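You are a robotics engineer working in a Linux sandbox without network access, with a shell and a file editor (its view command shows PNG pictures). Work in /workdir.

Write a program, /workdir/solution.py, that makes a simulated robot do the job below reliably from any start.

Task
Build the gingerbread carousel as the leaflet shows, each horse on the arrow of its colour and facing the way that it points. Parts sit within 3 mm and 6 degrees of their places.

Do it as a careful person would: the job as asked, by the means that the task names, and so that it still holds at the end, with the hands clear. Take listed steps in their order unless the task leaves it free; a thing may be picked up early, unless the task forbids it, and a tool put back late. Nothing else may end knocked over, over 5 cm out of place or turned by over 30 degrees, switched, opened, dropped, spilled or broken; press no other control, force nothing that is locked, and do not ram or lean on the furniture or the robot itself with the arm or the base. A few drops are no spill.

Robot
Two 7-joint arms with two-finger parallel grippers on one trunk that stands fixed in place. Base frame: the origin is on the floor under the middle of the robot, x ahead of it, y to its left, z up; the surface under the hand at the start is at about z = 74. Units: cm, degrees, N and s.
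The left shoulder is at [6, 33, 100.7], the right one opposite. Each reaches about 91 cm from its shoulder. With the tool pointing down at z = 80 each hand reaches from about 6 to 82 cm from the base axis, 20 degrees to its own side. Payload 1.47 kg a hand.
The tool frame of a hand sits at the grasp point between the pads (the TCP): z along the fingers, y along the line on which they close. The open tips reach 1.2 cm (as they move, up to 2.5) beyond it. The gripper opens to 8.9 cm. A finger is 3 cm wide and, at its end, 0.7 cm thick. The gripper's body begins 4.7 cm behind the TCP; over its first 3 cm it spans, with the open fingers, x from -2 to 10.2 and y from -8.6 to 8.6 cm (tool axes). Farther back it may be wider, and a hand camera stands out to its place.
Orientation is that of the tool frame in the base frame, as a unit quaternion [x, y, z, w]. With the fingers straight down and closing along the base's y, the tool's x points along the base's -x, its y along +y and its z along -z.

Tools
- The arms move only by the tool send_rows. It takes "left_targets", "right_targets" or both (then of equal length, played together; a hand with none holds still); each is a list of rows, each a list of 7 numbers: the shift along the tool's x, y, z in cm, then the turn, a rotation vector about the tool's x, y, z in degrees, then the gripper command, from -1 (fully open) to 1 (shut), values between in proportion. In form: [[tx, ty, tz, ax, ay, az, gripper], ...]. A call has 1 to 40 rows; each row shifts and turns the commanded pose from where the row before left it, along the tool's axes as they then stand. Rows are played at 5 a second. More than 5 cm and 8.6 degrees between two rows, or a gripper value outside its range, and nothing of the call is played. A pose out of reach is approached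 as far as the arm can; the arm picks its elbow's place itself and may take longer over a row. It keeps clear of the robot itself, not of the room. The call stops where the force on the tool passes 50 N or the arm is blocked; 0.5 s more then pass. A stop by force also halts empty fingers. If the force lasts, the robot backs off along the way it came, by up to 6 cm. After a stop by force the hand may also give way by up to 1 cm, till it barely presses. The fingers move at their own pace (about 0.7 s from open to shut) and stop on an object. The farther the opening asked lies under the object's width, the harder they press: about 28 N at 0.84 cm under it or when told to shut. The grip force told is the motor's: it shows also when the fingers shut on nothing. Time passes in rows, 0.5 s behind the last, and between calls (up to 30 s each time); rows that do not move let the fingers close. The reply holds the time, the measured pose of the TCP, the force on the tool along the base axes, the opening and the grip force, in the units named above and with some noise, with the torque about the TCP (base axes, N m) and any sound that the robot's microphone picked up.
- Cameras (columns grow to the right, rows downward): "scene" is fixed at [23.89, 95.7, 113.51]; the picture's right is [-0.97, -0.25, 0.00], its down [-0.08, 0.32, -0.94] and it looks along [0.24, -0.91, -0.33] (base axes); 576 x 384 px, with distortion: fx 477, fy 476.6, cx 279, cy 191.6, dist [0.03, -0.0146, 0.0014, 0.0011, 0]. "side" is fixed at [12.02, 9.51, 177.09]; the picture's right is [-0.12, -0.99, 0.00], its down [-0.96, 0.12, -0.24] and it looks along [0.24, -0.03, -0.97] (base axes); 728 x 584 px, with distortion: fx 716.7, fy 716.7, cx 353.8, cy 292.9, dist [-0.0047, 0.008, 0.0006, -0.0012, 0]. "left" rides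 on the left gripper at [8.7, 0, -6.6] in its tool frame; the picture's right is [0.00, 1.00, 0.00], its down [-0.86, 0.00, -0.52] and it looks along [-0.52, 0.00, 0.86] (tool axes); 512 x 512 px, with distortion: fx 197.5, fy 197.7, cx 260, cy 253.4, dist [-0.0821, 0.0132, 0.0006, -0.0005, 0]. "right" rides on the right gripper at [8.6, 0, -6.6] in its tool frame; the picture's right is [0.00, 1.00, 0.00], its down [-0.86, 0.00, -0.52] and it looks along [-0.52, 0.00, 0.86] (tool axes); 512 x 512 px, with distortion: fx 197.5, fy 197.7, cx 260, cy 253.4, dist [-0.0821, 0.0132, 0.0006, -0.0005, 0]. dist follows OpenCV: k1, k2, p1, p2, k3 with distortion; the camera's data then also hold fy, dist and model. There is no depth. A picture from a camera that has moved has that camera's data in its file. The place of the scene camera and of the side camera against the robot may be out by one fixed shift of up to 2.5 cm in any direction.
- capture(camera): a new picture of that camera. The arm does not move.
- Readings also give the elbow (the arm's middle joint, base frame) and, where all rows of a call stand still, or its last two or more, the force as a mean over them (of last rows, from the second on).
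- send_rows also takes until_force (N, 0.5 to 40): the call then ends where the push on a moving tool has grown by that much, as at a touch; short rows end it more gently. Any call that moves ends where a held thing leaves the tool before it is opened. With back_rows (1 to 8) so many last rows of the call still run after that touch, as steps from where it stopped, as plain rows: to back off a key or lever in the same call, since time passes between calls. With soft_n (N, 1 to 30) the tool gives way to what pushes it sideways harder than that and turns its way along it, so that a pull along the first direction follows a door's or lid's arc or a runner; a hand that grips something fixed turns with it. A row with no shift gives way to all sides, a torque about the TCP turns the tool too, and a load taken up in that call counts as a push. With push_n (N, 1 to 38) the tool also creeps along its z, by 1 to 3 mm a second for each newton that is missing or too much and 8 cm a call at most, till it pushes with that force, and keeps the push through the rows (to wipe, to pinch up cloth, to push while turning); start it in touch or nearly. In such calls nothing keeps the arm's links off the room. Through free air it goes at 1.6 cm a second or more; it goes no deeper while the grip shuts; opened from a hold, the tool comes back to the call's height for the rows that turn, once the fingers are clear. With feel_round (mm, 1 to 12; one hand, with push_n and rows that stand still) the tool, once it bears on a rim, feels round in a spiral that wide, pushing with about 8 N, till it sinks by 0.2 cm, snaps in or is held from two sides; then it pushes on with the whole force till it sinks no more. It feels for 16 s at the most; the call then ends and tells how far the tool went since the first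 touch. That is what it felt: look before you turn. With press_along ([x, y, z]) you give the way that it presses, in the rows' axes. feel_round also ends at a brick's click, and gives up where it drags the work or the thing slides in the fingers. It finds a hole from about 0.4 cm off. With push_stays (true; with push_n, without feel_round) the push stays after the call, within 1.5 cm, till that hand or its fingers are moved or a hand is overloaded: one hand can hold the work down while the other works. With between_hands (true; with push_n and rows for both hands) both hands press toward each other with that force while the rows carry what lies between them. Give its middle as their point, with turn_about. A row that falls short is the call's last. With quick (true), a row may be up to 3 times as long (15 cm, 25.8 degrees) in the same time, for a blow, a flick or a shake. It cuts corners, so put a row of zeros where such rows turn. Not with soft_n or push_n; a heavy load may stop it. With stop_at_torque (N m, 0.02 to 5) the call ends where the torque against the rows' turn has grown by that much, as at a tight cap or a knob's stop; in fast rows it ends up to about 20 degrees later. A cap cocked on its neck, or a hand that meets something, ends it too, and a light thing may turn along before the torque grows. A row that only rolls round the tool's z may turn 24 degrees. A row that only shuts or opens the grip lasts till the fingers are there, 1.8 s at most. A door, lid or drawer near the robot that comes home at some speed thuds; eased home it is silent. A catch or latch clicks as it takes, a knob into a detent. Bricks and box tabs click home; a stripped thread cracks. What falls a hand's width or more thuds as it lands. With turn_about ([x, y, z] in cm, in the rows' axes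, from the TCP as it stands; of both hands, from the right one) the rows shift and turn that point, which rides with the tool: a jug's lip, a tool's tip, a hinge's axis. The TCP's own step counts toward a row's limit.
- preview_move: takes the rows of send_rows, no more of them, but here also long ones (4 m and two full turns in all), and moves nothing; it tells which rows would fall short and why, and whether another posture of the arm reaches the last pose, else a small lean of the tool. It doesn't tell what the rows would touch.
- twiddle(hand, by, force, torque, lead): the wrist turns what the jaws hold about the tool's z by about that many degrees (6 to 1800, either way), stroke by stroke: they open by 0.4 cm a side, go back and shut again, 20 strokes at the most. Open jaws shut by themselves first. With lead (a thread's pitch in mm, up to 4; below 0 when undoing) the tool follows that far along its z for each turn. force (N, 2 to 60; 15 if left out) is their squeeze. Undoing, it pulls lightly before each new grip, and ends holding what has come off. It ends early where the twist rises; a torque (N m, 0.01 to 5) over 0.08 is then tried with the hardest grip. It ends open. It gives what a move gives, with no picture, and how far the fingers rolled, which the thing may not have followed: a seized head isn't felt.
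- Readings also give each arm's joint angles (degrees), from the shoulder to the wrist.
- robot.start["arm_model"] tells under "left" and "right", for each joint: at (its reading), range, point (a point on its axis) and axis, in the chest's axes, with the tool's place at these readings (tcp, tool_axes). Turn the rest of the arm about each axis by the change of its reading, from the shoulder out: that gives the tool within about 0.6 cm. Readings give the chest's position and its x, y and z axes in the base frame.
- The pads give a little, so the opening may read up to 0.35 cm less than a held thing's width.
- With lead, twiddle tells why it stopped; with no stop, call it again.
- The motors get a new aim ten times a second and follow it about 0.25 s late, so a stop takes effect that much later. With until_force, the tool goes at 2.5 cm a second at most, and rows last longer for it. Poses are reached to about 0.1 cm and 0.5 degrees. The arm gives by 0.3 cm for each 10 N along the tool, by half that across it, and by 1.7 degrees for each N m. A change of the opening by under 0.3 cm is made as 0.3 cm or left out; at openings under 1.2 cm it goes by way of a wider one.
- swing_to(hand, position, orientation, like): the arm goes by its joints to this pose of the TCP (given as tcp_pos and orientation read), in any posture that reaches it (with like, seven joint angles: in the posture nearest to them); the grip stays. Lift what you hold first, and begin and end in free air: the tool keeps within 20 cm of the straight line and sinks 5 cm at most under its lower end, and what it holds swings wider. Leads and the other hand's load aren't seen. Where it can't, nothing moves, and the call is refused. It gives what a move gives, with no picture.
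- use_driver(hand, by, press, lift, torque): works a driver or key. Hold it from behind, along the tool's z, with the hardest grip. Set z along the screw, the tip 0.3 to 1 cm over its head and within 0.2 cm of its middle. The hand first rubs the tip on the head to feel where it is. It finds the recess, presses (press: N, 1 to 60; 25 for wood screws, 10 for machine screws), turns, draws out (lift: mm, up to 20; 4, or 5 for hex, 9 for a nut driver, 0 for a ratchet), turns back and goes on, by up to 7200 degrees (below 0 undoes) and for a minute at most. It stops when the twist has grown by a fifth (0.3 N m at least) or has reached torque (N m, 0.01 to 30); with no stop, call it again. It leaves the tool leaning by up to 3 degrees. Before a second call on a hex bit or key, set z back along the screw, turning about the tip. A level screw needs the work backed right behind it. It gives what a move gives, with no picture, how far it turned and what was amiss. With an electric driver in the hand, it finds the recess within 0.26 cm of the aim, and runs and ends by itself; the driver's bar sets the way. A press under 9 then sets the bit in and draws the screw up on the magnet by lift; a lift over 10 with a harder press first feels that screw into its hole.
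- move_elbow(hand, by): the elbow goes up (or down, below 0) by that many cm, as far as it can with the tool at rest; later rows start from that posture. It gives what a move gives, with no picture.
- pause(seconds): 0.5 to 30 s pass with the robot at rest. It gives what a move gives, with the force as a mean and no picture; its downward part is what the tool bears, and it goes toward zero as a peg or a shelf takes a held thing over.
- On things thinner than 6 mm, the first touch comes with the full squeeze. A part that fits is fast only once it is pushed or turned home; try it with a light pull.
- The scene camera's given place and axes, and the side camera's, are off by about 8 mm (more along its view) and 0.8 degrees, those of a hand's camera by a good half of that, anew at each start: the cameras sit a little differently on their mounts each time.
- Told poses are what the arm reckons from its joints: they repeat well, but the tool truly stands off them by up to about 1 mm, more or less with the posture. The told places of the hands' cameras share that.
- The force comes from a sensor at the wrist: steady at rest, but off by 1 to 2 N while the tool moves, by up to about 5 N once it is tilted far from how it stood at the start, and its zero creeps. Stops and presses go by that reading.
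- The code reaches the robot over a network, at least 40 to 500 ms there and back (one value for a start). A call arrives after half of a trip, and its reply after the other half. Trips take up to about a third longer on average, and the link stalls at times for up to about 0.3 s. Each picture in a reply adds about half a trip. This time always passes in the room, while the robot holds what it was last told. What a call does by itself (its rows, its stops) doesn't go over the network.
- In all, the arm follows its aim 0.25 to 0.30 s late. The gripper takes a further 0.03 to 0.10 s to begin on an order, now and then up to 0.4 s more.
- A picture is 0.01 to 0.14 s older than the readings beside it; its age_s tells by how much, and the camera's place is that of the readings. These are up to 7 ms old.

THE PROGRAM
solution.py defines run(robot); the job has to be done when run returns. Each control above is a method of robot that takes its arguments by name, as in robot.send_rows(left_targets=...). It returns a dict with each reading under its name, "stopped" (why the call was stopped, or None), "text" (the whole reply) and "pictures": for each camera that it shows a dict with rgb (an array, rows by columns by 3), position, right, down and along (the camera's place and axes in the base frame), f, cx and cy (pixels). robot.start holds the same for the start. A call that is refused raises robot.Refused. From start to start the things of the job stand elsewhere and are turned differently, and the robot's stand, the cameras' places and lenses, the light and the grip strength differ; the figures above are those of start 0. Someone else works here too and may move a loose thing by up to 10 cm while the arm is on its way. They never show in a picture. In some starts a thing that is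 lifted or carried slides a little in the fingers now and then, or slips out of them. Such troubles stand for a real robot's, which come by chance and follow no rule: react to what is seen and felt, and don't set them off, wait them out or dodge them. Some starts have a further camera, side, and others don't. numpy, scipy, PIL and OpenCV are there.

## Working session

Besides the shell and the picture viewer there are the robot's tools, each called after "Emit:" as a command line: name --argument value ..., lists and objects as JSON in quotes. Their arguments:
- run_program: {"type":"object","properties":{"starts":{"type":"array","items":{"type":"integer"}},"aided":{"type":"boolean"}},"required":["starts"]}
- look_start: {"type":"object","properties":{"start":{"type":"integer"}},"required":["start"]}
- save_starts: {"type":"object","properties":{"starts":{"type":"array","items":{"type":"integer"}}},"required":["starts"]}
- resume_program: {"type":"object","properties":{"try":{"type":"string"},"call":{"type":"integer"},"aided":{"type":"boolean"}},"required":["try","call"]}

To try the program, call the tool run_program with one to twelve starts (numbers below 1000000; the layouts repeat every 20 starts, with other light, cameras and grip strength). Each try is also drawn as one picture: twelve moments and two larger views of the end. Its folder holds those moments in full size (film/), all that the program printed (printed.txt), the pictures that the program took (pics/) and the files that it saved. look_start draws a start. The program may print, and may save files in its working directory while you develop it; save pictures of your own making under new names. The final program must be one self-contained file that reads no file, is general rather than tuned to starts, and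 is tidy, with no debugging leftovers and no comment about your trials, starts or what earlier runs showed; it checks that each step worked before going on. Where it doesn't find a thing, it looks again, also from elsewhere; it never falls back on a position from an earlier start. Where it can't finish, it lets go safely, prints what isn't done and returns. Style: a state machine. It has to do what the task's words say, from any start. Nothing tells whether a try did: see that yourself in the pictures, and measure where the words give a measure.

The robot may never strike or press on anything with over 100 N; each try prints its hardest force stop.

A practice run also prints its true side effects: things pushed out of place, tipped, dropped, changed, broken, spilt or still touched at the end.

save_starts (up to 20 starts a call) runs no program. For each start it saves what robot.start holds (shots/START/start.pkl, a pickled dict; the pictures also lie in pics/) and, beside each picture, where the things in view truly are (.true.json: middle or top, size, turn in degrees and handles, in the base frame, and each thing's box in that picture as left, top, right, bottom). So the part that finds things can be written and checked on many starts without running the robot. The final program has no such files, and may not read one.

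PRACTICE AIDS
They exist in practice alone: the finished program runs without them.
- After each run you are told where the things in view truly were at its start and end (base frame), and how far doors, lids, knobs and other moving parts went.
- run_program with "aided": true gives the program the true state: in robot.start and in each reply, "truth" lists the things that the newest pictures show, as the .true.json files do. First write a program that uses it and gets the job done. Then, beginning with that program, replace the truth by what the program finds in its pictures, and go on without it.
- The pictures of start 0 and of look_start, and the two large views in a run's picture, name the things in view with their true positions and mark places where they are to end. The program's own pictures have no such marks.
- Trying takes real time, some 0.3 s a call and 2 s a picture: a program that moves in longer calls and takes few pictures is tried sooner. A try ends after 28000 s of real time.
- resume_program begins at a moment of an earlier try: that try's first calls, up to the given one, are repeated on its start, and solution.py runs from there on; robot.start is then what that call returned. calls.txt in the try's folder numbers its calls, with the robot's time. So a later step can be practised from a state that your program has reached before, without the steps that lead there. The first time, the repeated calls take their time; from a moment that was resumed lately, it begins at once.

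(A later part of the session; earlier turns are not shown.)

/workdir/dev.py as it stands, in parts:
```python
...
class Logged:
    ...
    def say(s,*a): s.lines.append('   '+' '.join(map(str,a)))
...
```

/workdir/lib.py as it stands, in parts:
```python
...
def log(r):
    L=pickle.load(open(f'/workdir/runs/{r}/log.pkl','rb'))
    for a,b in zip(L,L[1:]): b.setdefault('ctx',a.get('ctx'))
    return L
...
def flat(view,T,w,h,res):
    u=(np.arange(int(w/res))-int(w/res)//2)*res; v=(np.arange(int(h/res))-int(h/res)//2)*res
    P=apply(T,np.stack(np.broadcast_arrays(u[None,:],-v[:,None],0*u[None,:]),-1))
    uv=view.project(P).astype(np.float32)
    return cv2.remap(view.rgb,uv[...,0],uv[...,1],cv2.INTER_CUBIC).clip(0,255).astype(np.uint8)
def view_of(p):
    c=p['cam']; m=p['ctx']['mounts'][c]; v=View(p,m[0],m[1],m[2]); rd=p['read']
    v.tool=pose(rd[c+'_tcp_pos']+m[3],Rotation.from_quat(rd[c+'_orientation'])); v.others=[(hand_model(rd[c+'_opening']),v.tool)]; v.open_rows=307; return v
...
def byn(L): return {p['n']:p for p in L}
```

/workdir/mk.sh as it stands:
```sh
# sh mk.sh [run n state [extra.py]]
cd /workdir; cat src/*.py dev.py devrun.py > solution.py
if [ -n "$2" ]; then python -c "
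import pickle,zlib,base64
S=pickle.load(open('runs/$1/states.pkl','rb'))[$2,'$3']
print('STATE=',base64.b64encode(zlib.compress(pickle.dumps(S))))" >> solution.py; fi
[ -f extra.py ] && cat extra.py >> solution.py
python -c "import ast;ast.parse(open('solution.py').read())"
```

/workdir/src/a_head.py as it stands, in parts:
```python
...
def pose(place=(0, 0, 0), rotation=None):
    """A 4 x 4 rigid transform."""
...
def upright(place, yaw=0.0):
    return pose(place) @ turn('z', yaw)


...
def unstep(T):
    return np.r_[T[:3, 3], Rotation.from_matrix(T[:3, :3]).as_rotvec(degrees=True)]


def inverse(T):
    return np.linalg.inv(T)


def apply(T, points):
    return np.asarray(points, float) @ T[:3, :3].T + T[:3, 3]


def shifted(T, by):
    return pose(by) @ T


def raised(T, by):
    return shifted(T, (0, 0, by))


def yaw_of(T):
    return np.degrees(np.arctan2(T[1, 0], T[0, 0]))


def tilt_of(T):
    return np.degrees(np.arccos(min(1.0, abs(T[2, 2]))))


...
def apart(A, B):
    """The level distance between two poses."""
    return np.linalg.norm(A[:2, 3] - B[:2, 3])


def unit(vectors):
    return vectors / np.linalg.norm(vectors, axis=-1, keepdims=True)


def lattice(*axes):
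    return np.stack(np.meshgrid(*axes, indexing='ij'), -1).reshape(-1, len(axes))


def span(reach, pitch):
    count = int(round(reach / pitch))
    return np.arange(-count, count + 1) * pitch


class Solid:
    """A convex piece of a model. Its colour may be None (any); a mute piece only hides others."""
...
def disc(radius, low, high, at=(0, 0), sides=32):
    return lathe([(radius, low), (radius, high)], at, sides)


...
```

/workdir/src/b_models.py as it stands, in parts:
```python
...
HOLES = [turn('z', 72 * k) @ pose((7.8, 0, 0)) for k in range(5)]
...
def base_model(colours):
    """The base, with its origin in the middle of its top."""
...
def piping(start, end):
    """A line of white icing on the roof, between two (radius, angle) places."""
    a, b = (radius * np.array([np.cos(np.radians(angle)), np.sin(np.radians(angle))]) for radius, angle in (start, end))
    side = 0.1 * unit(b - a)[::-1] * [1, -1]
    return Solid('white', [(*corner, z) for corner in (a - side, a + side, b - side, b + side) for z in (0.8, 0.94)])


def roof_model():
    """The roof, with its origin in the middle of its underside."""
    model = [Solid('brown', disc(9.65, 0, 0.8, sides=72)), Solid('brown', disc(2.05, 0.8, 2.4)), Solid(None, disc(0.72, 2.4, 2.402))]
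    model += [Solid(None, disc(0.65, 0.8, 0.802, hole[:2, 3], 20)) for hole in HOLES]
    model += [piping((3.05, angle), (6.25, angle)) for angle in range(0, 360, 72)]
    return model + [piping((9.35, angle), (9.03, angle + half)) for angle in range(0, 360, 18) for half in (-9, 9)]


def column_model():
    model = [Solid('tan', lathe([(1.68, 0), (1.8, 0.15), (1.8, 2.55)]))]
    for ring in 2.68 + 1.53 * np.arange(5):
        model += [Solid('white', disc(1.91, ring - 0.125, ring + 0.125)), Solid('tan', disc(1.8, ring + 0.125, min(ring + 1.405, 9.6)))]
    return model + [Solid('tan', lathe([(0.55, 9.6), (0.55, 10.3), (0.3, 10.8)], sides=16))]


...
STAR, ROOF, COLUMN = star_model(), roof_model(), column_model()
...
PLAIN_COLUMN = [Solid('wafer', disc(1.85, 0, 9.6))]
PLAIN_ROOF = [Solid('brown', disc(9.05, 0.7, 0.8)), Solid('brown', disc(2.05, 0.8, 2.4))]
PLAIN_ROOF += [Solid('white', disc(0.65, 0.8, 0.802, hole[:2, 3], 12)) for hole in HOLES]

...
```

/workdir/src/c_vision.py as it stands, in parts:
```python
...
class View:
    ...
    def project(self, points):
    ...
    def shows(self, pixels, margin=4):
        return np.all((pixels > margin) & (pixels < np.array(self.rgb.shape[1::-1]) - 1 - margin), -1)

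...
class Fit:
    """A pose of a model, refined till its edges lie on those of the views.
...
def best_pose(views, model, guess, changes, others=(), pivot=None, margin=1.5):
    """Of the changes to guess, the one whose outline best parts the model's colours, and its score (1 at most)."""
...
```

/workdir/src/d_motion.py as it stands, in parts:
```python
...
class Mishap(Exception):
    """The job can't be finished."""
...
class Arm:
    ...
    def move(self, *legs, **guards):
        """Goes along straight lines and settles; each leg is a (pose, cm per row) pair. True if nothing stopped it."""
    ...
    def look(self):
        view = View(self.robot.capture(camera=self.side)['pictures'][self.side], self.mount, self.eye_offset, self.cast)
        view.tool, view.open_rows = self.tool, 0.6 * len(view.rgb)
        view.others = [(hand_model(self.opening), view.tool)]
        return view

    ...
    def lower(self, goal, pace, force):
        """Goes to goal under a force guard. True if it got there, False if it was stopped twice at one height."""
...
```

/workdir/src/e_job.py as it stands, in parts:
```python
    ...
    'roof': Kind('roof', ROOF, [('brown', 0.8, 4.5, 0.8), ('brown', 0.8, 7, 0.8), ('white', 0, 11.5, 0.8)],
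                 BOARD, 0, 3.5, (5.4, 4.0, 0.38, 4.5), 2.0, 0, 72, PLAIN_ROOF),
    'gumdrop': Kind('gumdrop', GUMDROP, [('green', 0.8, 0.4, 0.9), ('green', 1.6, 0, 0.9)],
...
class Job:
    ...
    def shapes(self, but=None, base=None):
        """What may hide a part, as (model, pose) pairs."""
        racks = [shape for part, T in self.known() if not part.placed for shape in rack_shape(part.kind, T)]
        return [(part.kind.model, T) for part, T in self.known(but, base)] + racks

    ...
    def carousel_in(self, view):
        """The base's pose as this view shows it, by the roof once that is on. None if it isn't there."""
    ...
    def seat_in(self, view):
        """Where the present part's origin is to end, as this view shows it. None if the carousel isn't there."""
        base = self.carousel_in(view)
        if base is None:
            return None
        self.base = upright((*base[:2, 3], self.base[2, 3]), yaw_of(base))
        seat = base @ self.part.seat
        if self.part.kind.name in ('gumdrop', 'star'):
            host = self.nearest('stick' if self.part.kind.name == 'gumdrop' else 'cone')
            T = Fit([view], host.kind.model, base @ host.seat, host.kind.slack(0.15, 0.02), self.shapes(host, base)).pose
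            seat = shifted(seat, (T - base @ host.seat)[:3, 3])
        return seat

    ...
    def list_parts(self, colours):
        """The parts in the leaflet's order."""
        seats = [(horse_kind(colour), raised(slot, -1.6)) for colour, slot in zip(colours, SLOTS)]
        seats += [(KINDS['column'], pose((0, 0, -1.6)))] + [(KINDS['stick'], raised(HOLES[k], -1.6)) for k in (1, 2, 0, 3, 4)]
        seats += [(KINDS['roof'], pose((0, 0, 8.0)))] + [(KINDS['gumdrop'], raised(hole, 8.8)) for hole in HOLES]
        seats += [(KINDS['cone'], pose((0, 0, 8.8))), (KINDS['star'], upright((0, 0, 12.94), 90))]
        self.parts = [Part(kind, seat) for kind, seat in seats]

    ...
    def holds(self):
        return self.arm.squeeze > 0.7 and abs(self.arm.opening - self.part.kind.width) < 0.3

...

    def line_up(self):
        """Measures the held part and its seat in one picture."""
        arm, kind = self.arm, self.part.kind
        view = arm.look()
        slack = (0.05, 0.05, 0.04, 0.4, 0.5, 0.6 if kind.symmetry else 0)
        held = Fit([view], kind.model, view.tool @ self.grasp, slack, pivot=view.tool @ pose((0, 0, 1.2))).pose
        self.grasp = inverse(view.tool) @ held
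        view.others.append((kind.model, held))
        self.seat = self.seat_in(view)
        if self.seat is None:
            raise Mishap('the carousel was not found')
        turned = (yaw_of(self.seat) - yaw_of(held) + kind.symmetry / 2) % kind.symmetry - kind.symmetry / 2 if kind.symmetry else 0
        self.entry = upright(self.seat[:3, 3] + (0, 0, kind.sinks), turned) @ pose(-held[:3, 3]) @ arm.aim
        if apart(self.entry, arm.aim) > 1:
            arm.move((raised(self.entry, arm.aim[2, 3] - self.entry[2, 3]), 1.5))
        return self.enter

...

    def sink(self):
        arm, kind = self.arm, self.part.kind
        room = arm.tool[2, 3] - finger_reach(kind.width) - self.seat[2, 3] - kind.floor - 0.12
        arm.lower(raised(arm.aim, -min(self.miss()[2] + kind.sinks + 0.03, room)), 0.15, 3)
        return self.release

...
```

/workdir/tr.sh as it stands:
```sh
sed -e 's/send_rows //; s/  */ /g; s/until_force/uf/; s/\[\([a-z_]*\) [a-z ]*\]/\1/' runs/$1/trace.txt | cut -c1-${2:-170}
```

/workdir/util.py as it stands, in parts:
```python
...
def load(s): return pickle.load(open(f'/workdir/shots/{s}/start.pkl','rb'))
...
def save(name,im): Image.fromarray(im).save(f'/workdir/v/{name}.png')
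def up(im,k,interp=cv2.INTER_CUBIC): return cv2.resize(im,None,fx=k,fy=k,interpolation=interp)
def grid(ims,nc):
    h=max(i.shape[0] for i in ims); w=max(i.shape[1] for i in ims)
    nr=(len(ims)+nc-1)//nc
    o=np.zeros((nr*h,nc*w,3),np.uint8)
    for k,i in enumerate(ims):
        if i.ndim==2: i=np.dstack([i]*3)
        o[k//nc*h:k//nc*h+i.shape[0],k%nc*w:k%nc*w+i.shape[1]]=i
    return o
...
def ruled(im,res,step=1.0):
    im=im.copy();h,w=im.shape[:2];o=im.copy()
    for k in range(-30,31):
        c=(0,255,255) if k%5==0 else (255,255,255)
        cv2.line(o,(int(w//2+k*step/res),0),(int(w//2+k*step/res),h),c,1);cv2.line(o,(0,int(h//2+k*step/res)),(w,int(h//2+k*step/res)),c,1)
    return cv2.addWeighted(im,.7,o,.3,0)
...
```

```bash
cd /workdir && python - <<'E'
s=open('src/b_models.py').read()
s=s.replace("for z in (0.8, 0.94)])","for z in (0.85, 0.99)])")
a=s.index("    model = [Solid('brown', disc(9.65")
b=s.index("def column_model")
s=s[:a]+'''    model = [Solid('brown', disc(9.5, 0, 0.85, sides=72)), Solid('brown', disc(2.0, 0.85, 2.45)), Solid(None, disc(0.7, 2.45, 2.452))]
    model += [Solid(None, disc(0.65, 0.85, 0.852, hole[:2, 3], 20)) for hole in HOLES]
    model += [piping((3.0, angle), (6.18, angle)) for angle in range(0, 360, 72)]
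    return model + [piping((9.21, angle), (8.9, angle + half)) for angle in range(0, 360, 18) for half in (-9, 9)]


'''+s[b:]
s=s.replace("[Solid('brown', disc(9.05, 0.7, 0.8)), Solid('brown', disc(2.05, 0.8, 2.4))]","[Solid('brown', disc(8.9, 0.75, 0.85)), Solid('brown', disc(2.0, 0.85, 2.45))]").replace("disc(0.65, 0.8, 0.802, hole[:2, 3], 12)","disc(0.65, 0.85, 0.852, hole[:2, 3], 12)")
open('src/b_models.py','w').write(s)
E
cat > t.py <<'E'
from lib import *
L=log('017_start0'); B=byn(L)
base=B[298]['ctx']['base']; T0=B[292]['fits'][-1]['pose']
views=[view_of(B[n]) for n in (290,292)]
T=Fit(views,ROOF,T0,(.3,.3,.3,0,0,1)).pose; print((inverse(base)@T)[:3,3])
G0=B[298]['ctx']['before']['d']['grasp']; G=G0@inverse(T0)@T; print(G[:3,3])
for n in (298,303,308):
  v=view_of(B[n]); pivot=v.tool@pose((0,0,1.7))
  for k in (.97,.96,.95,.94):
    tool=v.tool@np.diag([1,k,1,1]); t=time.time()
    C,s=best_pose([v],ROOF,tool@G,lattice([0],[0],np.arange(-.6,1.1,.1),[0],span(15,1),[0]),pivot=pivot)
    f=Fit([v],ROOF,C,(.2,.1,.3,1,3,1),pivot=pivot)
    g=inverse(tool)@f.pose
    print(n,k,round(s,2),round(f.support,2),unstep(inverse(pivot)@v.tool@g@inverse(G)@inverse(v.tool)@pivot),unstep(inverse(base)@v.tool@g),round(time.time()-t,1))
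E
time python t.py
```

```text
[ 0.474 29.948 -3.004]
[ 0.12  -0.006  3.378]
298 0.97 0.73 0.71 [ 0.034 -0.035  0.58   0.005 -0.646 -0.011] [-11.956   0.108  14.994   0.119   0.646  -0.08 ] 1.2
298 0.96 0.74 0.83 [ 0.032 -0.035  0.494 -0.001 -0.197  0.01 ] [-11.944   0.108  15.081   0.114   0.197  -0.101] 0.6
298 0.95 0.73 0.84 [ 0.045 -0.034  0.422 -0.013  0.098  0.012] [-11.923   0.107  15.153   0.102  -0.098  -0.103] 0.6
298 0.94 0.67 0.7 [ 0.036 -0.031  0.335 -0.001  0.642  0.004] [-11.916   0.104  15.242   0.114  -0.642  -0.096] 0.6
303 0.97 0.65 0.69 [ 0.054 -0.008  0.627  0.493  6.903 -0.041] [ 0.394  0.009  9.215  0.614 -6.903 -0.057] 0.9
303 0.96 0.65 0.78 [ 0.062 -0.007  0.553  0.469  7.278 -0.054] [ 0.412  0.006  9.291  0.591 -7.278 -0.045] 0.6
303 0.95 0.65 0.8 [ 0.075 -0.005  0.487  0.431  7.577 -0.063] [ 0.434  0.004  9.359  0.553 -7.576 -0.036] 0.6
303 0.94 0.61 0.73 [ 0.083 -0.002  0.408  0.448  7.98  -0.067] [ 0.454  0.001  9.44   0.57  -7.979 -0.033] 0.6
308 0.97 0.42 0.63 [ 0.042  0.011  0.535 -1.283 13.013  0.095] [  0.526   0.068   9.291  -1.27  -13.014  -0.186] 0.8
308 0.96 0.42 0.71 [ 0.05   0.024  0.473 -1.218 13.315 -0.036] [  0.543   0.058   9.355  -1.205 -13.316  -0.055] 0.6
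308 0.95 0.38 0.78 [ 0.06   0.034  0.444 -1.511 13.437 -0.126] [  0.556   0.038   9.386  -1.498 -13.438   0.035] 0.6
308 0.94 0.38 0.68 [ 0.061  0.044  0.364 -1.445 13.856 -0.223] [  0.568   0.031   9.469  -1.432 -13.857   0.132] 0.5
real	0m9.418s
user	0m9.556s
sys	0m1.548s
```

```bash
cd /workdir && python - <<'E'
s=open('src/e_job.py').read()
a=s.index("    def line_up(self):")
b=s.index("    def sink(self):")
s=s[:a]+'''    def measure_grasp(self, view, others=()):
        """Measures how the part sits in the fingers: it may have slid along them or pivoted between the pads."""
        kind = self.part.kind
        squeezed = view.tool @ np.diag([1, min(1, self.arm.opening / kind.width), 1, 1])
        pivot, guess, yaw = view.tool @ pose((0, 0, 1.2)), squeezed @ self.grasp, 0.6 * bool(kind.symmetry)
        moved, _ = best_pose([view], kind.model, guess, lattice([0], [0], np.arange(-0.8, 1.3, 0.1), [0], span(14, 1), [0]), others, pivot)
        kept = Fit([view], kind.model, guess, (0.05, 0.05, 0.04, 0.4, 0.5, yaw), others, pivot)
        moved = Fit([view], kind.model, moved, (0.07, 0.05, 0.3, 0.4, 2, yaw), others, pivot)
        fit = moved if moved.support > kept.support + 0.05 else kept
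        grasp = inverse(squeezed) @ fit.pose
        self.grasp = pose(grasp[:3, 3], Rotation.from_matrix(grasp[:3, :3]))
        view.others.append((kind.model, fit.pose))
        return fit.support

    def line_up(self):
        """Measures the held part and its seat in one picture."""
        arm = self.arm
        view = arm.look()
        self.measure_grasp(view)
        self.seat = self.seat_in(view)
        if self.seat is None:
            raise Mishap('the carousel was not found')
        if apart(self.entry(), arm.aim) > 1:
            arm.move((raised(self.entry(), arm.aim[2, 3] - self.entry()[2, 3]), 1.5))
        return self.enter

    def entry(self):
        """The tool's pose that holds the part upright at the mouth of its seat."""
        kind, yaw = self.part.kind, yaw_of(self.arm.tool @ self.grasp)
        if kind.symmetry:
            yaw += (yaw_of(self.seat) - yaw + kind.symmetry / 2) % kind.symmetry - kind.symmetry / 2
        return upright(self.seat[:3, 3] + (0, 0, kind.sinks), yaw) @ inverse(self.grasp)

    def miss(self):
        """Where the held part's origin is, from the middle of its seat's mouth."""
        return (self.arm.tool @ self.grasp)[:3, 3] - self.seat[:3, 3] - (0, 0, self.part.kind.sinks)

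    def enter(self):
        """Lowers the part a little way into its seat, and looks whether the rim has held it back."""
        arm, kind = self.arm, self.part.kind
        radius, angle = 0.14 * np.ceil(self.misses / 4), np.pi / 2 * self.misses + np.pi / 4 * (self.misses > 4)
        target = np.array([radius * np.cos(angle), radius * np.sin(angle), 0.3])
        start = shifted(self.entry(), target)
        arm.move((raised(arm.aim, max(0, start[2, 3] + 0.7 - arm.aim[2, 3])), 0.6), (raised(start, 0.7), 0.6), (raised(start, 0.2), 0.25))
        for _ in range(4):
            arm.move((shifted(arm.aim, (target - self.miss()) * [0.8, 0.8, 1]), 0.12))
            if np.linalg.norm((target - self.miss())[:2]) < 0.06:
                break
        arm.lower(raised(arm.aim, -0.6 - self.miss()[2]), 0.12, 2.5)
        if not self.holds():
            return self.lost
        self.measure_grasp(arm.look(), [(self.base_model[:1], self.base)] + self.shapes())
        if self.miss()[2] < -0.35 and tilt_of(arm.tool @ self.grasp) < 2.5:
            return self.sink
        self.misses += 1
        if self.misses > 8:
            raise Mishap(f'the {kind.name} would not go into its seat')
        return self.enter

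'''+s[b:]
s=s.replace("""        base = self.carousel_in(view)
        others = [(self.base_model[:1], base)]""","""        base = self.carousel_in(view)
        if base is None:
            raise Mishap('the carousel was not found')
        others = [(self.base_model[:1], base)]""")
s=s.replace("(5.4, 4.0, 0.38, 4.5), 2.0, 0, 72","(5.4, 4.02, 0.38, 4.5), 2.0, 0.85, 72").replace("BOARD, 0, 3.5, (5.4","BOARD, 0, 3.4, (5.4")
s=s.replace("raised(hole, 8.8)","raised(hole, 8.85)").replace("pose((0, 0, 8.8))","pose((0, 0, 8.85))").replace("12.94","12.99")
open('src/e_job.py','w').write(s)
E
cat > extra.py <<'E'
def hook(job,r):
    carry=job.carry
    def carry2():
        if job.part.kind.name=='roof':
            g=job.grasp; job.measure_grasp(job.arm.look()); r.say('after grip',job.grasp[:3,3]); job.grasp=g
            job.arm.move((raised(job.arm.aim,1),0.3)); job.measure_grasp(job.arm.look()); r.say('after lift',job.grasp[:3,3]); job.grasp=g
        return carry()
    carry2.__name__='carry'; job.carry=carry2
def STOP(job,r,state): return getattr(job,'misses',0)>2
E
sh mk.sh 017_start0 288 choose
```

```text
Traceback (most recent call last):
  File "<string>", line 3, in <module>
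    S=pickle.load(open('runs/017_start0/states.pkl','rb'))[288,'choose']
      ~~~~~~~~~~~~~~~~~~~~~~~~~~~~~~~~~~~~~~~~~~~~~~~~~~~~^^^^^^^^^^^^^^
KeyError: (288, 'choose')
```

Emit:
resume_program --try "017_start0" --call 288

```text
start 0: the program ran to its end; ended at 574 s after 0 calls; force stops 0; side effects: none; picture: runs/018_start0/film.png
truly, at the start (base frame, cm): gingerbread base middle [48.2, 13.0, 76.9], turned -90.0 degrees; pink gingerbread horse middle [51.2, -20.2, 79.0], turned 180.0 degrees; blue gingerbread horse middle [51.2, -4.6, 79.0], turned 0.0 degrees; green gingerbread horse middle [51.2, -25.4, 79.0], turned 0.0 degrees; yellow gingerbread horse middle [51.2, -9.8, 79.0], turned 180.0 degrees; purple gingerbread horse middle [51.2, -15.0, 79.0], turned 0.0 degrees; wafer column middle [33.7, 29.5, 80.8], turned -90.0 degrees; candy stick middle [36.7, -8.6, 82.6], turned -90.0 degrees; gumdrop middle [31.5, 23.4, 76.5], turned -90.0 degrees; candy stick middle [36.7, -13.2, 82.6], turned -90.0 degrees; gumdrop middle [31.5, 18.2, 76.5], turned -90.0 degrees; candy stick middle [36.7, -17.8, 82.6], turned -90.0 degrees; gumdrop middle [31.5, 13.0, 76.5], turned -90.0 degrees; candy stick middle [36.7, -22.4, 82.6], turned -90.0 degrees; gumdrop middle [31.5, 7.8, 76.5], turned -90.0 degrees; candy stick middle [36.7, -27.0, 82.6], turned -90.0 degrees
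truly, at the end (base frame, cm): gingerbread base middle [48.2, 13.0, 76.9], turned -90.0 degrees; pink gingerbread horse middle [41.8, 13.0, 79.8], turned -90.0 degrees; blue gingerbread horse middle [46.2, 6.9, 79.8], turned -18.0 degrees; green gingerbread horse middle [53.3, 9.2, 79.8], turned 54.0 degrees; yellow gingerbread horse middle [53.4, 16.7, 79.8], turned 126.0 degrees; purple gingerbread horse middle [46.2, 19.1, 79.8], turned -162.0 degrees; wafer column middle [48.2, 13.0, 82.2], turned -105.0 degrees; candy stick middle [50.6, 20.4, 82.6], turned -45.0 degrees; gumdrop middle [31.5, 23.4, 76.5], turned -90.0 degrees; candy stick middle [41.9, 17.6, 82.6], turned -60.0 degrees; gumdrop middle [31.5, 18.2, 76.5], turned -90.0 degrees; candy stick middle [52.9, 12.9, 82.9], turned -50.0 degrees; gumdrop middle [31.5, 13.0, 76.5], turned -90.0 degrees; candy stick middle [41.9, 8.4, 82.6], turned -90.0 degrees; gumdrop middle [31.5, 7.8, 76.5], turned -90.0 degrees; candy stick middle [50.6, 5.6, 82.6], turned -60.0 degrees
Stopped: the base was not found
Not done: 
real 0 s
```

```bash
cd /workdir && sh tr.sh 017_start0 170 | awk '/n 220 cpu/{c=1} /choose stick -> approach n 288/{c=0} c' | cut -c1-170; python -c "
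import pickle; print([k for k in pickle.load(open('runs/017_start0/states.pkl','rb')) if k[1]=='choose'])"
```

```text
== check stick -> choose n 220 cpu 0.5 
== choose stick -> approach n 220 cpu 0.0 stick left 300 345
#221 t452.5 approach left 3 [41.96, 17.67, 95.84] e(0.09 -0.02 0.00) F[0.6, -0.5, 0.2] o2.21 g0.0 
#222 t454.9 approach swing_to left 0 [33.21, -11.58, 95.84] e(-8.66 -29.27 0.00) F[0.3, -0.6, 0.1] o2.21 g0.1 
 fit stick sup 0.86 n 22 [ 0.083 -0.169 -0. 0. 0. 0. -0.003] rel [-11.363 -30.809 -1.601] yaw 0.1 tilt 0.0
#224 t458.4 approach left 6 [36.68, -17.67, 91.88] e(-0.03 0.05 -0.06) F[0.2, -0.5, -0.1] o2.21 g0.0 
 fit stick sup 0.68 n 77 [ 0.067 -0.086 -0.002 0. 0. 0. 0.013] rel [-11.297 -30.895 -1.602] yaw 0.1 tilt 0.0
 fit stick sup 0.68 n 98 [ 0.024 -0.02 -0.087 0. 0. 0. 0.006] rel [-11.339 -30.83 -1.687] yaw 0.1 tilt 0.0
== approach stick -> take n 225 cpu 0.6 
#226 t462.4 take left 12 {'uf': 4} [36.67, -17.69, 86.63] e(-0.06 0.05 -0.02) F[0.0, -0.3, 0.0] o2.21 g0.0 
#227 t463.6 take left 1 [36.67, -17.7, 86.66] e(-0.06 0.04 0.01) F[0.0, -0.3, 0.3] o1.0 g0.4 
#228 t465.2 take left 2 [36.67, -17.69, 86.66] e(-0.06 0.05 0.01) F[0.0, -0.3, 0.0] o1.0 g4.1 
== take stick -> carry n 228 cpu 0.0 grasp [ 0.054 0. 10.012] tilt 0.1
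#229 t471.6 carry left 28 [55.84, 13.12, 94.19] e(-0.01 0.03 -0.05) F[0.5, -0.7, 0.1] o1.0 g4.1 
#230 t474.1 carry left 8 {'uf': 3} [55.86, 13.17, 90.81] e(0.01 0.08 -0.04) F[0.5, -0.8, -0.1] o1.0 g3.9 
== carry stick -> line_up n 230 cpu 0.0 
 fit stick sup 0.82 n 84 [-0.057 -0.013 -0.028 -0.109 -0.662 0. 0.022] rel [7.649 0.083 2.49 ] yaw 44.9 tilt 0.8
 fit base sup 0.90 n 223 [ 0.076 0.048 0.029 0.1 0.052 -0.025 -0.012] rel [0.076 0.048 0.029] yaw -0.0 tilt 0.1
== line_up stick -> enter n 231 cpu 0.4 grasp [-0.104 0.003 9.984] tilt 0.8
#232 t476.9 enter left 6 [56.09, 13.1, 88.86] e(0.01 0.05 -0.02) m(0.00 -0.03 0.52) F[0.5, -0.6, -0.3] o1.0 g3.7 
#233 t478.4 enter left 3 [56.12, 13.12, 88.67] e(0.03 0.04 0.01) m(0.01 -0.01 0.33) F[0.4, -0.6, -0.5] o1.0 g4.5 
#234 t480.3 enter left 9 {'uf': 2.5} [56.15, 13.11, 88.26] e(0.06 0.03 0.53) m(0.06 -0.02 -0.08) F[0.4, -0.6, -0.2] o1.0 g4.0 stopped in row 6 (left hand): the force on t
#235 t482.3 enter left 6 {'uf': 2.5} [56.01, 13.12, 87.74] e(-0.08 0.04 0.01) m(-0.08 -0.01 -0.60) F[0.4, -0.9, -0.1] o1.0 g5.0 
 fit stick sup 0.78 n 71 [ 0.001 0.026 0.134 0. -0.012 0. 0.022] rel [ 7.687 0.048 -0.513] yaw 44.9 tilt 1.0
== enter stick -> sink n 236 cpu 0.3 miss [-0.112 0.045 -0.535] grasp [-0.105 0.029 9.918] tilt 0.8
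#237 t485.8 sink left 9 {'uf': 3} [56.03, 13.1, 86.67] e(-0.06 0.02 0.03) m(-0.09 0.02 -1.61) F[0.1, -1.0, 0.3] o1.0 g4.8 stopped in row 9 (left hand): the force on the t
== sink stick -> release n 237 cpu 0.0 miss [-0.092 0.025 -1.605]
#238 t487.0 release left 1 [56.04, 13.1, 86.66] e(0.01 0.00 -0.01) F[0.2, -0.9, -0.2] o2.16 g0.0 
#239 t489.0 release left 6 [56.01, 13.11, 92.25] e(-0.02 0.01 -0.02) F[0.3, -0.6, 0.3] o2.16 g0.1 
== release stick -> check n 239 cpu 0.0 
 fit base sup 0.91 n 183 [ 0.117 -0.011 0.03 0.118 -0.01 0.115 -0.006] rel [-0.033 -0.011 0.03 ] yaw 0.1 tilt 0.1
 fit stick sup 0.93 n 75 [0.005 0.013 0.022 0.318 0.145 0. 0.027] rel [ 7.803 0.016 -1.556] yaw 0.0 tilt 0.3
== check stick -> choose n 240 cpu 0.4 
#241 t491.3 choose left 3 [56.03, 13.07, 95.82] e(0.00 -0.03 -0.02) F[0.4, -0.8, 0.1] o2.16 g0.0 
#242 t493.8 choose swing_to left 0 [34.78, 55.15, 108.37] e(-21.25 42.05 12.53) F[0.1, -0.8, -0.1] o2.16 g0.1 
== choose stick -> approach n 242 cpu 0.1 stick right 45 45
#243 t495.7 approach swing_to right 0 [31.81, -27.37, 95.89] e(-3.17 1.71 -12.47) F[0.0, 0.0, 0.1] o1.96 g0.0 
 fit stick sup 0.83 n 23 [-0.022 0.054 0. 0. 0. 0. 0.007] rel [-11.536 -35.4 -1.601] yaw 0.1 tilt 0.0
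#245 t498.3 approach right 6 [36.71, -22.32, 91.94] e(0.01 0.09 -0.02) F[-0.1, -0.3, 0.1] o2.23 g0.0 
 fit stick sup 0.71 n 80 [ 0.056 -0.048 -0.001 0. 0. 0. -0.028] rel [-11.479 -35.448 -1.602] yaw 0.1 tilt 0.0
 fit stick sup 0.70 n 104 [ 0.055 -0.027 0.005 0. 0. 0. -0.022] rel [-11.48 -35.427 -1.596] yaw 0.1 tilt 0.0
== approach stick -> take n 246 cpu 0.6 
#247 t502.6 take right 12 {'uf': 4} [36.83, -22.47, 86.78] e(0.08 -0.03 0.02) F[-0.2, 0.1, 0.1] o2.23 g0.1 
#248 t503.8 take right 1 [36.84, -22.47, 86.79] e(0.09 -0.03 0.03) F[-0.2, 0.2, -0.1] o1.03 g0.1 
#249 t505.4 take right 2 [36.84, -22.47, 86.79] e(0.09 -0.03 0.03) F[-0.1, 0.1, 0.3] o0.96 g5.1 
== take stick -> carry n 249 cpu 0.0 grasp [-0.02 0. 10.027] tilt 0.1
#250 t511.0 carry right 24 [42.04, 8.29, 94.22] e(0.05 -0.12 -0.04) F[-0.3, -0.2, 0.1] o0.96 g6.0 
#251 t513.5 carry right 8 {'uf': 3} [41.98, 8.24, 90.91] e(-0.01 -0.17 0.02) F[0.1, -0.2, -0.1] o0.96 g6.0 
== carry stick -> line_up n 251 cpu 0.0 
 fit stick sup 0.62 n 91 [-0.001 0.033 -0.007 0.277 0.289 0. -0.033] rel [-6.302 -4.743 2.531] yaw 0.1 tilt 0.3
 fit base sup 0.96 n 375 [ 0.061 -0.038 -0.02 -0.058 -0.075 0.189 -0.007] rel [-0.089 -0.038 -0.02 ] yaw 0.2 tilt 0.1
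== line_up stick -> enter n 252 cpu 0.6 grasp [ 0.024 -0.009 10.02 ] tilt 0.5
#253 t516.5 enter right 6 [41.94, 8.35, 88.86] e(0.03 -0.16 0.03) m(0.04 0.01 0.50) F[-0.2, -0.1, -0.2] o0.96 g5.9 
#254 t517.9 enter right 3 [41.96, 8.34, 88.67] e(0.09 -0.16 0.04) m(0.06 0.00 0.31) F[0.2, -0.1, -0.1] o0.96 g5.8 
#255 t519.1 enter right 2 [41.83, 8.33, 88.66] e(0.01 -0.17 0.05) m(-0.07 -0.01 0.30) F[-0.2, -0.2, 0.2] o0.96 g5.3 
#256 t520.4 enter right 2 [41.95, 8.34, 88.64] e(0.07 -0.16 0.03) m(0.05 0.00 0.28) F[-0.2, -0.1, -0.1] o0.96 g5.6 
#257 t523.0 enter right 9 {'uf': 2.5} [41.84, 8.32, 87.7] e(-0.04 -0.18 -0.02) m(-0.06 -0.02 -0.66) F[-0.3, 0.0, -0.1] o0.96 g5.5 
 fit stick sup 0.66 n 74 [-0.001 0.011 -0.144 0. 0.013 0. 0. ] rel [-6.359 -4.611 -0.635] yaw -0.1 tilt 0.3
== enter stick -> sink n 258 cpu 0.2 miss [-0.051 -0.025 -0.611] grasp [0.025 0.002 9.976] tilt 0.5
#259 t526.1 sink right 8 {'uf': 3} [41.86, 8.42, 86.78] e(-0.02 -0.08 0.07) m(-0.03 0.07 -1.53) F[-0.1, -0.1, 0.4] o0.96 g5.7 stopped in row 8 (right hand): the force on 
== sink stick -> release n 259 cpu 0.0 miss [-0.031 0.075 -1.531]
#260 t527.3 release right 1 [41.85, 8.42, 86.78] e(-0.01 0.00 0.00) F[-0.4, -0.1, 0.1] o2.23 g0.0 
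#261 t529.3 release right 6 [41.86, 8.44, 92.44] e(0.00 0.02 0.06) F[0.0, -0.2, -0.1] o2.23 g0.0 
== release stick -> check n 261 cpu 0.0 
 fit base sup 0.95 n 324 [-0.005 -0.007 -0.02 0.021 -0.108 0.003 -0.006] rel [-0.005 -0.007 -0.02 ] yaw 0.0 tilt 0.1
 fit stick sup 0.63 n 76 [ 0. -0.013 -0.062 0.14 0.094 0. -0.009] rel [-6.316 -4.576 -1.685] yaw -144.0 tilt 0.2
== check stick -> choose n 262 cpu 0.5 
== choose stick -> approach n 262 cpu 0.0 stick right 15 45
#263 t531.7 approach right 3 [41.84, 8.43, 95.85] e(-0.02 0.01 -0.01) F[0.1, 0.0, 0.0] o2.23 g0.0 
#264 t534.1 approach swing_to right 0 [29.98, -28.91, 95.84] e(-11.88 -37.33 -0.02) F[-0.1, -0.5, 0.6] o2.23 g0.1 
 fit stick sup 0.91 n 24 [ 0.234 -0.069 -0. 0. 0. 0. -0.017] rel [-11.443 -39.918 -1.6 ] yaw -0.1 tilt 0.0
#266 t536.9 approach right 6 [36.83, -26.97, 91.92] e(0.00 0.04 -0.04) F[-0.1, -0.2, 0.0] o2.23 g0.1 
 fit stick sup 0.71 n 83 [-0.109 -0.046 0.001 0. 0. 0. -0.025] rel [-11.552 -39.964 -1.599] yaw -0.1 tilt 0.0
 fit stick sup 0.76 n 107 [ 0.024 -0.01 0.144 0. 0. 0. -0.029] rel [-11.419 -39.928 -1.456] yaw -0.1 tilt 0.0
== approach stick -> take n 267 cpu 1.0 
#268 t541.1 take right 12 {'uf': 4} [36.87, -26.99, 86.9] e(0.02 0.03 -0.00) F[0.0, -0.3, 0.1] o2.23 g0.1 
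#269 t542.4 take right 1 [36.87, -26.99, 86.91] e(0.02 0.03 0.01) F[-0.1, -0.1, 0.0] o1.03 g0.0 
#270 t544.3 take right 2 [36.87, -26.99, 86.91] e(0.02 0.03 0.01) F[0.0, -0.2, -0.2] o0.96 g16.0 
== take stick -> carry n 270 cpu 0.0 grasp [-0.02 0. 10.007] tilt 0.2
#271 t550.3 carry right 26 [50.64, 5.5, 94.19] e(0.00 -0.03 -0.07) F[-0.4, 0.1, -0.5] o0.96 g16.5 
#272 t552.7 carry right 8 {'uf': 3} [50.59, 5.55, 90.86] e(-0.05 0.02 -0.01) F[-0.2, -0.1, 0.0] o0.96 g16.0 
== carry stick -> line_up n 272 cpu 0.0 
 fit stick sup 0.64 n 90 [ 0.019 0.016 0.056 -0.114 -0.913 0. -0.009] rel [ 2.283 -7.518 2.44 ] yaw 30.0 tilt 1.0
 fit base sup 0.94 n 290 [-0.002 -0.01 -0.012 0.038 0.133 -0.002 -0. ] rel [-0.002 -0.01 -0.012] yaw -0.0 tilt 0.1
== line_up stick -> enter n 273 cpu 0.6 grasp [-0.141 0.034 10.062] tilt 0.9
#274 t555.8 enter right 6 [50.72, 5.58, 88.95] e(-0.04 -0.04 0.05) m(0.01 -0.06 0.55) F[-0.3, -0.1, -0.2] o0.96 g15.7 
#275 t557.4 enter right 4 [50.74, 5.59, 88.64] e(-0.01 -0.08 -0.01) m(0.03 -0.05 0.24) F[-0.1, -0.1, 0.1] o0.96 g15.9 
#276 t560.0 enter right 9 {'uf': 2.5} [50.73, 5.65, 87.83] e(-0.02 -0.02 0.02) m(0.02 0.01 -0.57) F[0.0, -0.1, 0.0] o0.96 g15.8 
 fit stick sup 0.66 n 99 [ 0.001 -0.001 -0.108 0. 0.056 0. 0.008] rel [ 2.432 -7.4 0.218] yaw 30.0 tilt 0.9
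== enter stick -> enter n 277 cpu 0.2 miss [0.025 0.017 0.24 ] grasp [-0.132 0.032 9.254] tilt 0.8
#278 t562.4 enter right 5 [50.75, 5.76, 88.03] e(0.02 -0.04 -0.04) m(0.05 0.13 0.44) F[0.5, -0.4, -0.3] o0.96 g15.9 
#279 t563.8 enter right 3 [50.76, 5.77, 87.96] e(0.07 -0.04 0.03) m(0.06 0.14 0.37) F[0.0, -0.1, 0.1] o0.96 g15.9 
#280 t566.7 enter right 10 {'uf': 2.5} [50.74, 5.76, 86.93] e(0.05 -0.05 -0.03) m(0.04 0.13 -0.66) F[0.3, -0.6, 0.1] o0.96 g16.0 
 fit stick sup 0.63 n 87 [ 0. 0.019 -0.001 0. -0.019 0. 0.007] rel [ 2.454 -7.305 -0.482] yaw 30.0 tilt 1.0
== enter stick -> sink n 281 cpu 0.3 miss [ 0.047 0.112 -0.459] grasp [-0.135 0.051 9.053] tilt 0.9
#282 t568.8 sink right 9 {'uf': 3} [50.75, 5.77, 86.9] e(0.06 -0.04 1.11) m(0.06 0.12 -0.49) F[0.9, 0.0, 0.3] o0.96 g16.0 stopped in row 4 (right hand): the force on the 
#283 t570.4 sink right 9 {'uf': 3} [50.74, 5.77, 86.9] e(0.05 -0.04 1.11) m(0.06 0.13 -0.49) F[0.4, -0.5, 0.5] o0.96 g15.6 stopped in row 4 (right hand): the force on the
== sink stick -> release n 283 cpu 0.0 miss [ 0.047 0.122 -0.489]
#284 t571.6 release right 1 [50.72, 5.79, 86.88] e(-0.02 0.02 -0.02) F[-0.1, 0.2, 0.2] o2.16 g0.0 
#285 t573.6 release right 6 [50.65, 5.8, 92.51] e(-0.09 0.03 0.01) F[0.0, -0.2, -0.3] o2.16 g0.0 
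== release stick -> check n 285 cpu 0.0 
 fit base sup 0.94 n 257 [-0.018 0.018 0.003 0.02 0.083 0. 0.003] rel [-0.018 0.018 0.003] yaw 0.0 tilt 0.1
 fit stick sup 0.72 n 76 [ 0.003 0.002 -0.015 0.111 -0.152 0. 0.014] rel [ 2.41 -7.419 -1.638] yaw -72.0 tilt 0.2
== check stick -> choose n 286 cpu 0.5 
#287 t575.9 choose right 3 [50.69, 5.77, 95.87] e(-0.05 0.00 0.01) F[-0.1, -0.1, -0.1] o2.16 g0.0 
#288 t578.4 choose swing_to right 0 [35.0, -29.12, 108.35] e(-15.74 -34.89 12.49) F[-0.2, 0.0, -0.1] o2.16 g0.1 
[(180, 'choose'), (201, 'choose'), (220, 'choose'), (240, 'choose'), (262, 'choose'), (286, 'choose')]
```

```bash
cd /workdir && cat > t.py <<'E'
from lib import *
L=log('017_start0'); B=byn(L)
ims=[]
for n in (191,212,231,252,273,197,216,236,258,277):
    p=B[n]; v=view_of(p); f=[f for f in p['fits'] if f['name']=='stick'][0]
    lo=np.array([232,212]); hi=np.array([288,372]); k=4.5
    im=up((255*(v.rgb[lo[1]:hi[1],lo[0]:hi[0]]/200).clip(0,1)**.7).astype(np.uint8),k)
    for q,w,e in zip(f['uv'],f['w'],f['e']):
        q=(q-lo+.5)*k-.5; cv2.circle(im,(int(round(q[0])),int(round(q[1]))),1,(0,255,0) if w>.2 and abs(e)<.9 else (0,0,255) if w<=.2 else (255,0,255),-1)
    cv2.putText(im,str(n),(2,12),0,.45,(255,255,0)); ims.append(im)
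save('s1',grid(ims,5))
E
time python t.py
```

```text
real	0m2.047s
user	0m1.983s
sys	0m0.193s
```

View /workdir/v/s1.png

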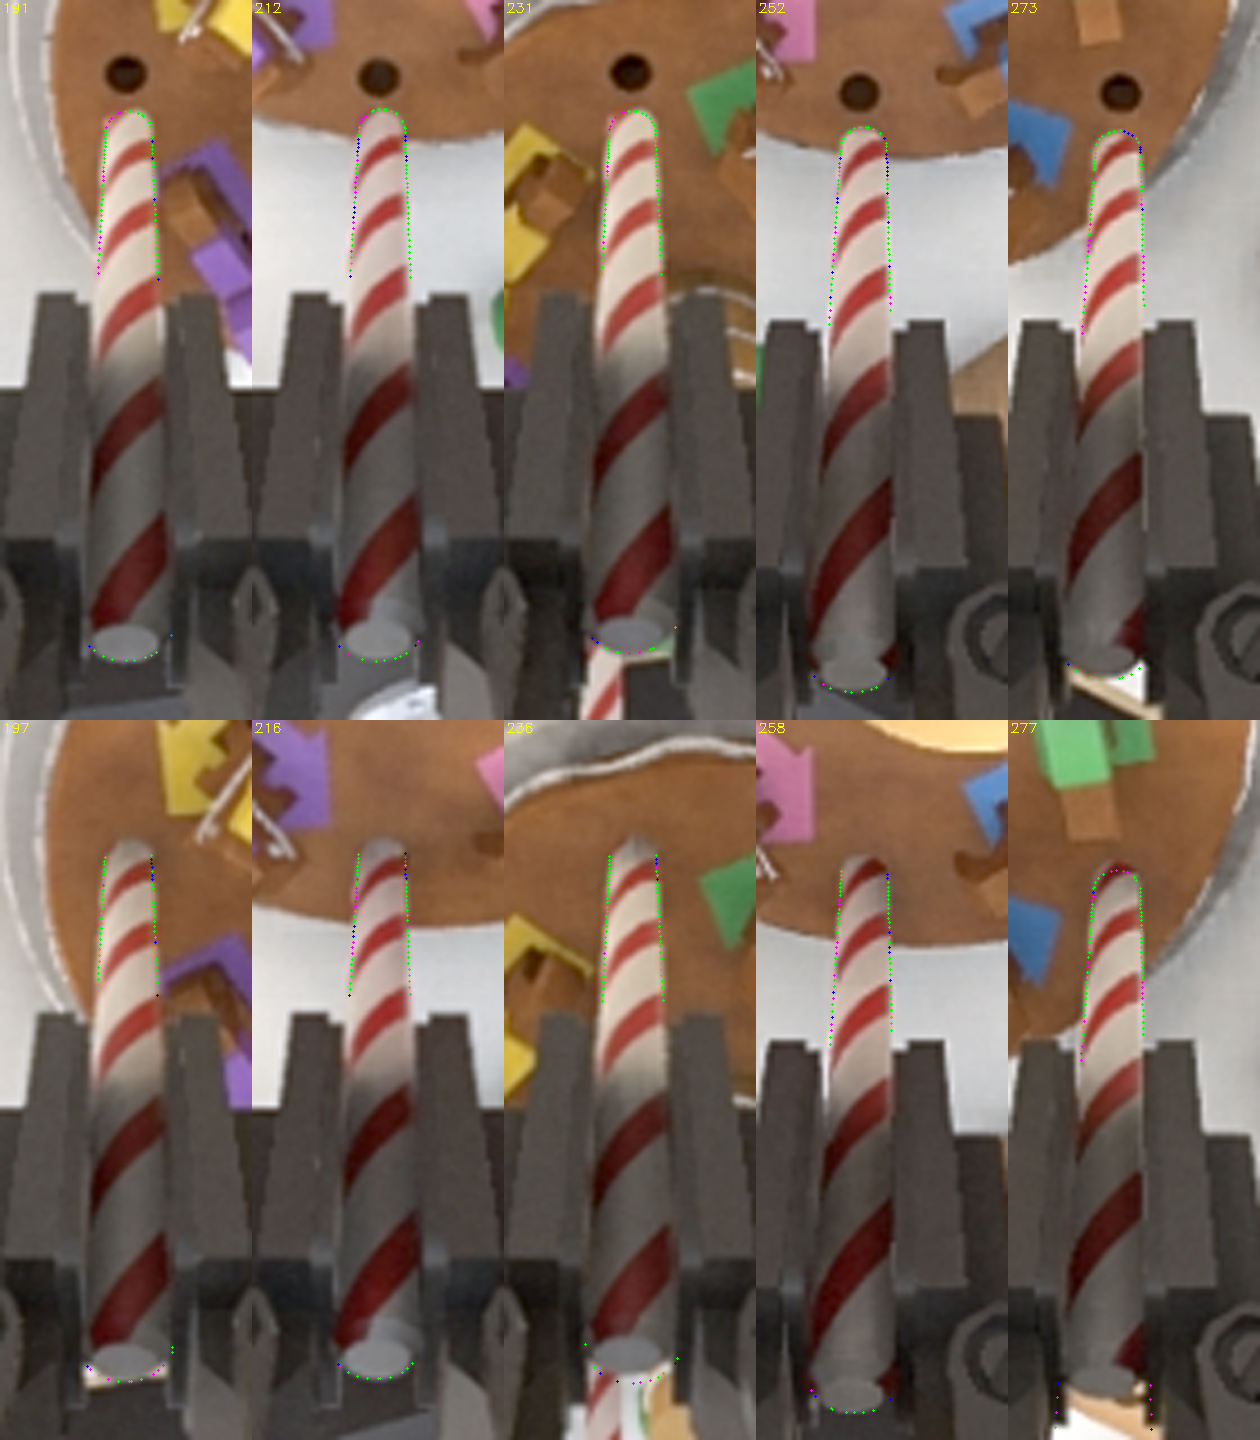

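```bash
cd /workdir && cat > t.py <<'E'
from lib import *
from util import ruled
L=log('017_start0'); B=byn(L)
ims=[];C=[]
for p in L:
    if p['n']<200 or p['n']>298: continue
    v=view_of(p); base=p['ctx']['base']
    S=p['ctx']['before']
    for i,x in enumerate(S['parts'][6:11]):
        T=base@x['seat'] if x['placed'] else x['pose']
        if T is None: continue
        top=apply(T,(0,0,11.6)); d=v.eye-top; uv=v.project(top)
        if v.shows(uv,20) and uv[1]<290: C.append((np.linalg.norm(d),np.degrees(np.arccos(d[2]/np.linalg.norm(d))),p['n'],i,top,v))
C.sort(key=lambda c:c[0]/np.sin(np.radians(c[1]))**1.5)
for r,a,n,i,top,v in C[:8]:
    d=unit(v.eye-top); x=unit(np.cross((0,0,1),d)); y=np.cross(d,x)
    T=pose(top); T[:3,:3]=np.c_[x,y,d]
    im=flat(v,T,2.6,2.6,.008); im=ruled(im,.008,.25); cv2.putText(im,f'{n} {i} r{r:.0f} a{a:.0f}',(2,12),0,.45,(255,255,0)); ims.append(im)
for n in (191,197,216,258):
    p=B[n]; v=view_of(p); f=[f for f in p['fits'] if f['name']=='stick'][0]
    for z in (11.6,0):
        top=apply(f['pose'],(0,0,z)); d=unit(v.eye-top); x=unit(np.cross((0,0,1),d)); y=np.cross(d,x)
        T=pose(top); T[:3,:3]=np.c_[x,y,d]
        im=flat(v,T,2.6,2.6,.008); im=(255*(im/(120 if z else 220)).clip(0,1)).astype(np.uint8); im=ruled(im,.008,.25); cv2.putText(im,f'{n} {z} a{np.degrees(np.arccos(d[2])):.0f}',(2,12),0,.45,(255,255,0)); ims.append(im)
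save('s1',grid(ims,4))
E
time python t.py
```

```text
real	0m2.084s
user	0m2.122s
sys	0m0.196s
```

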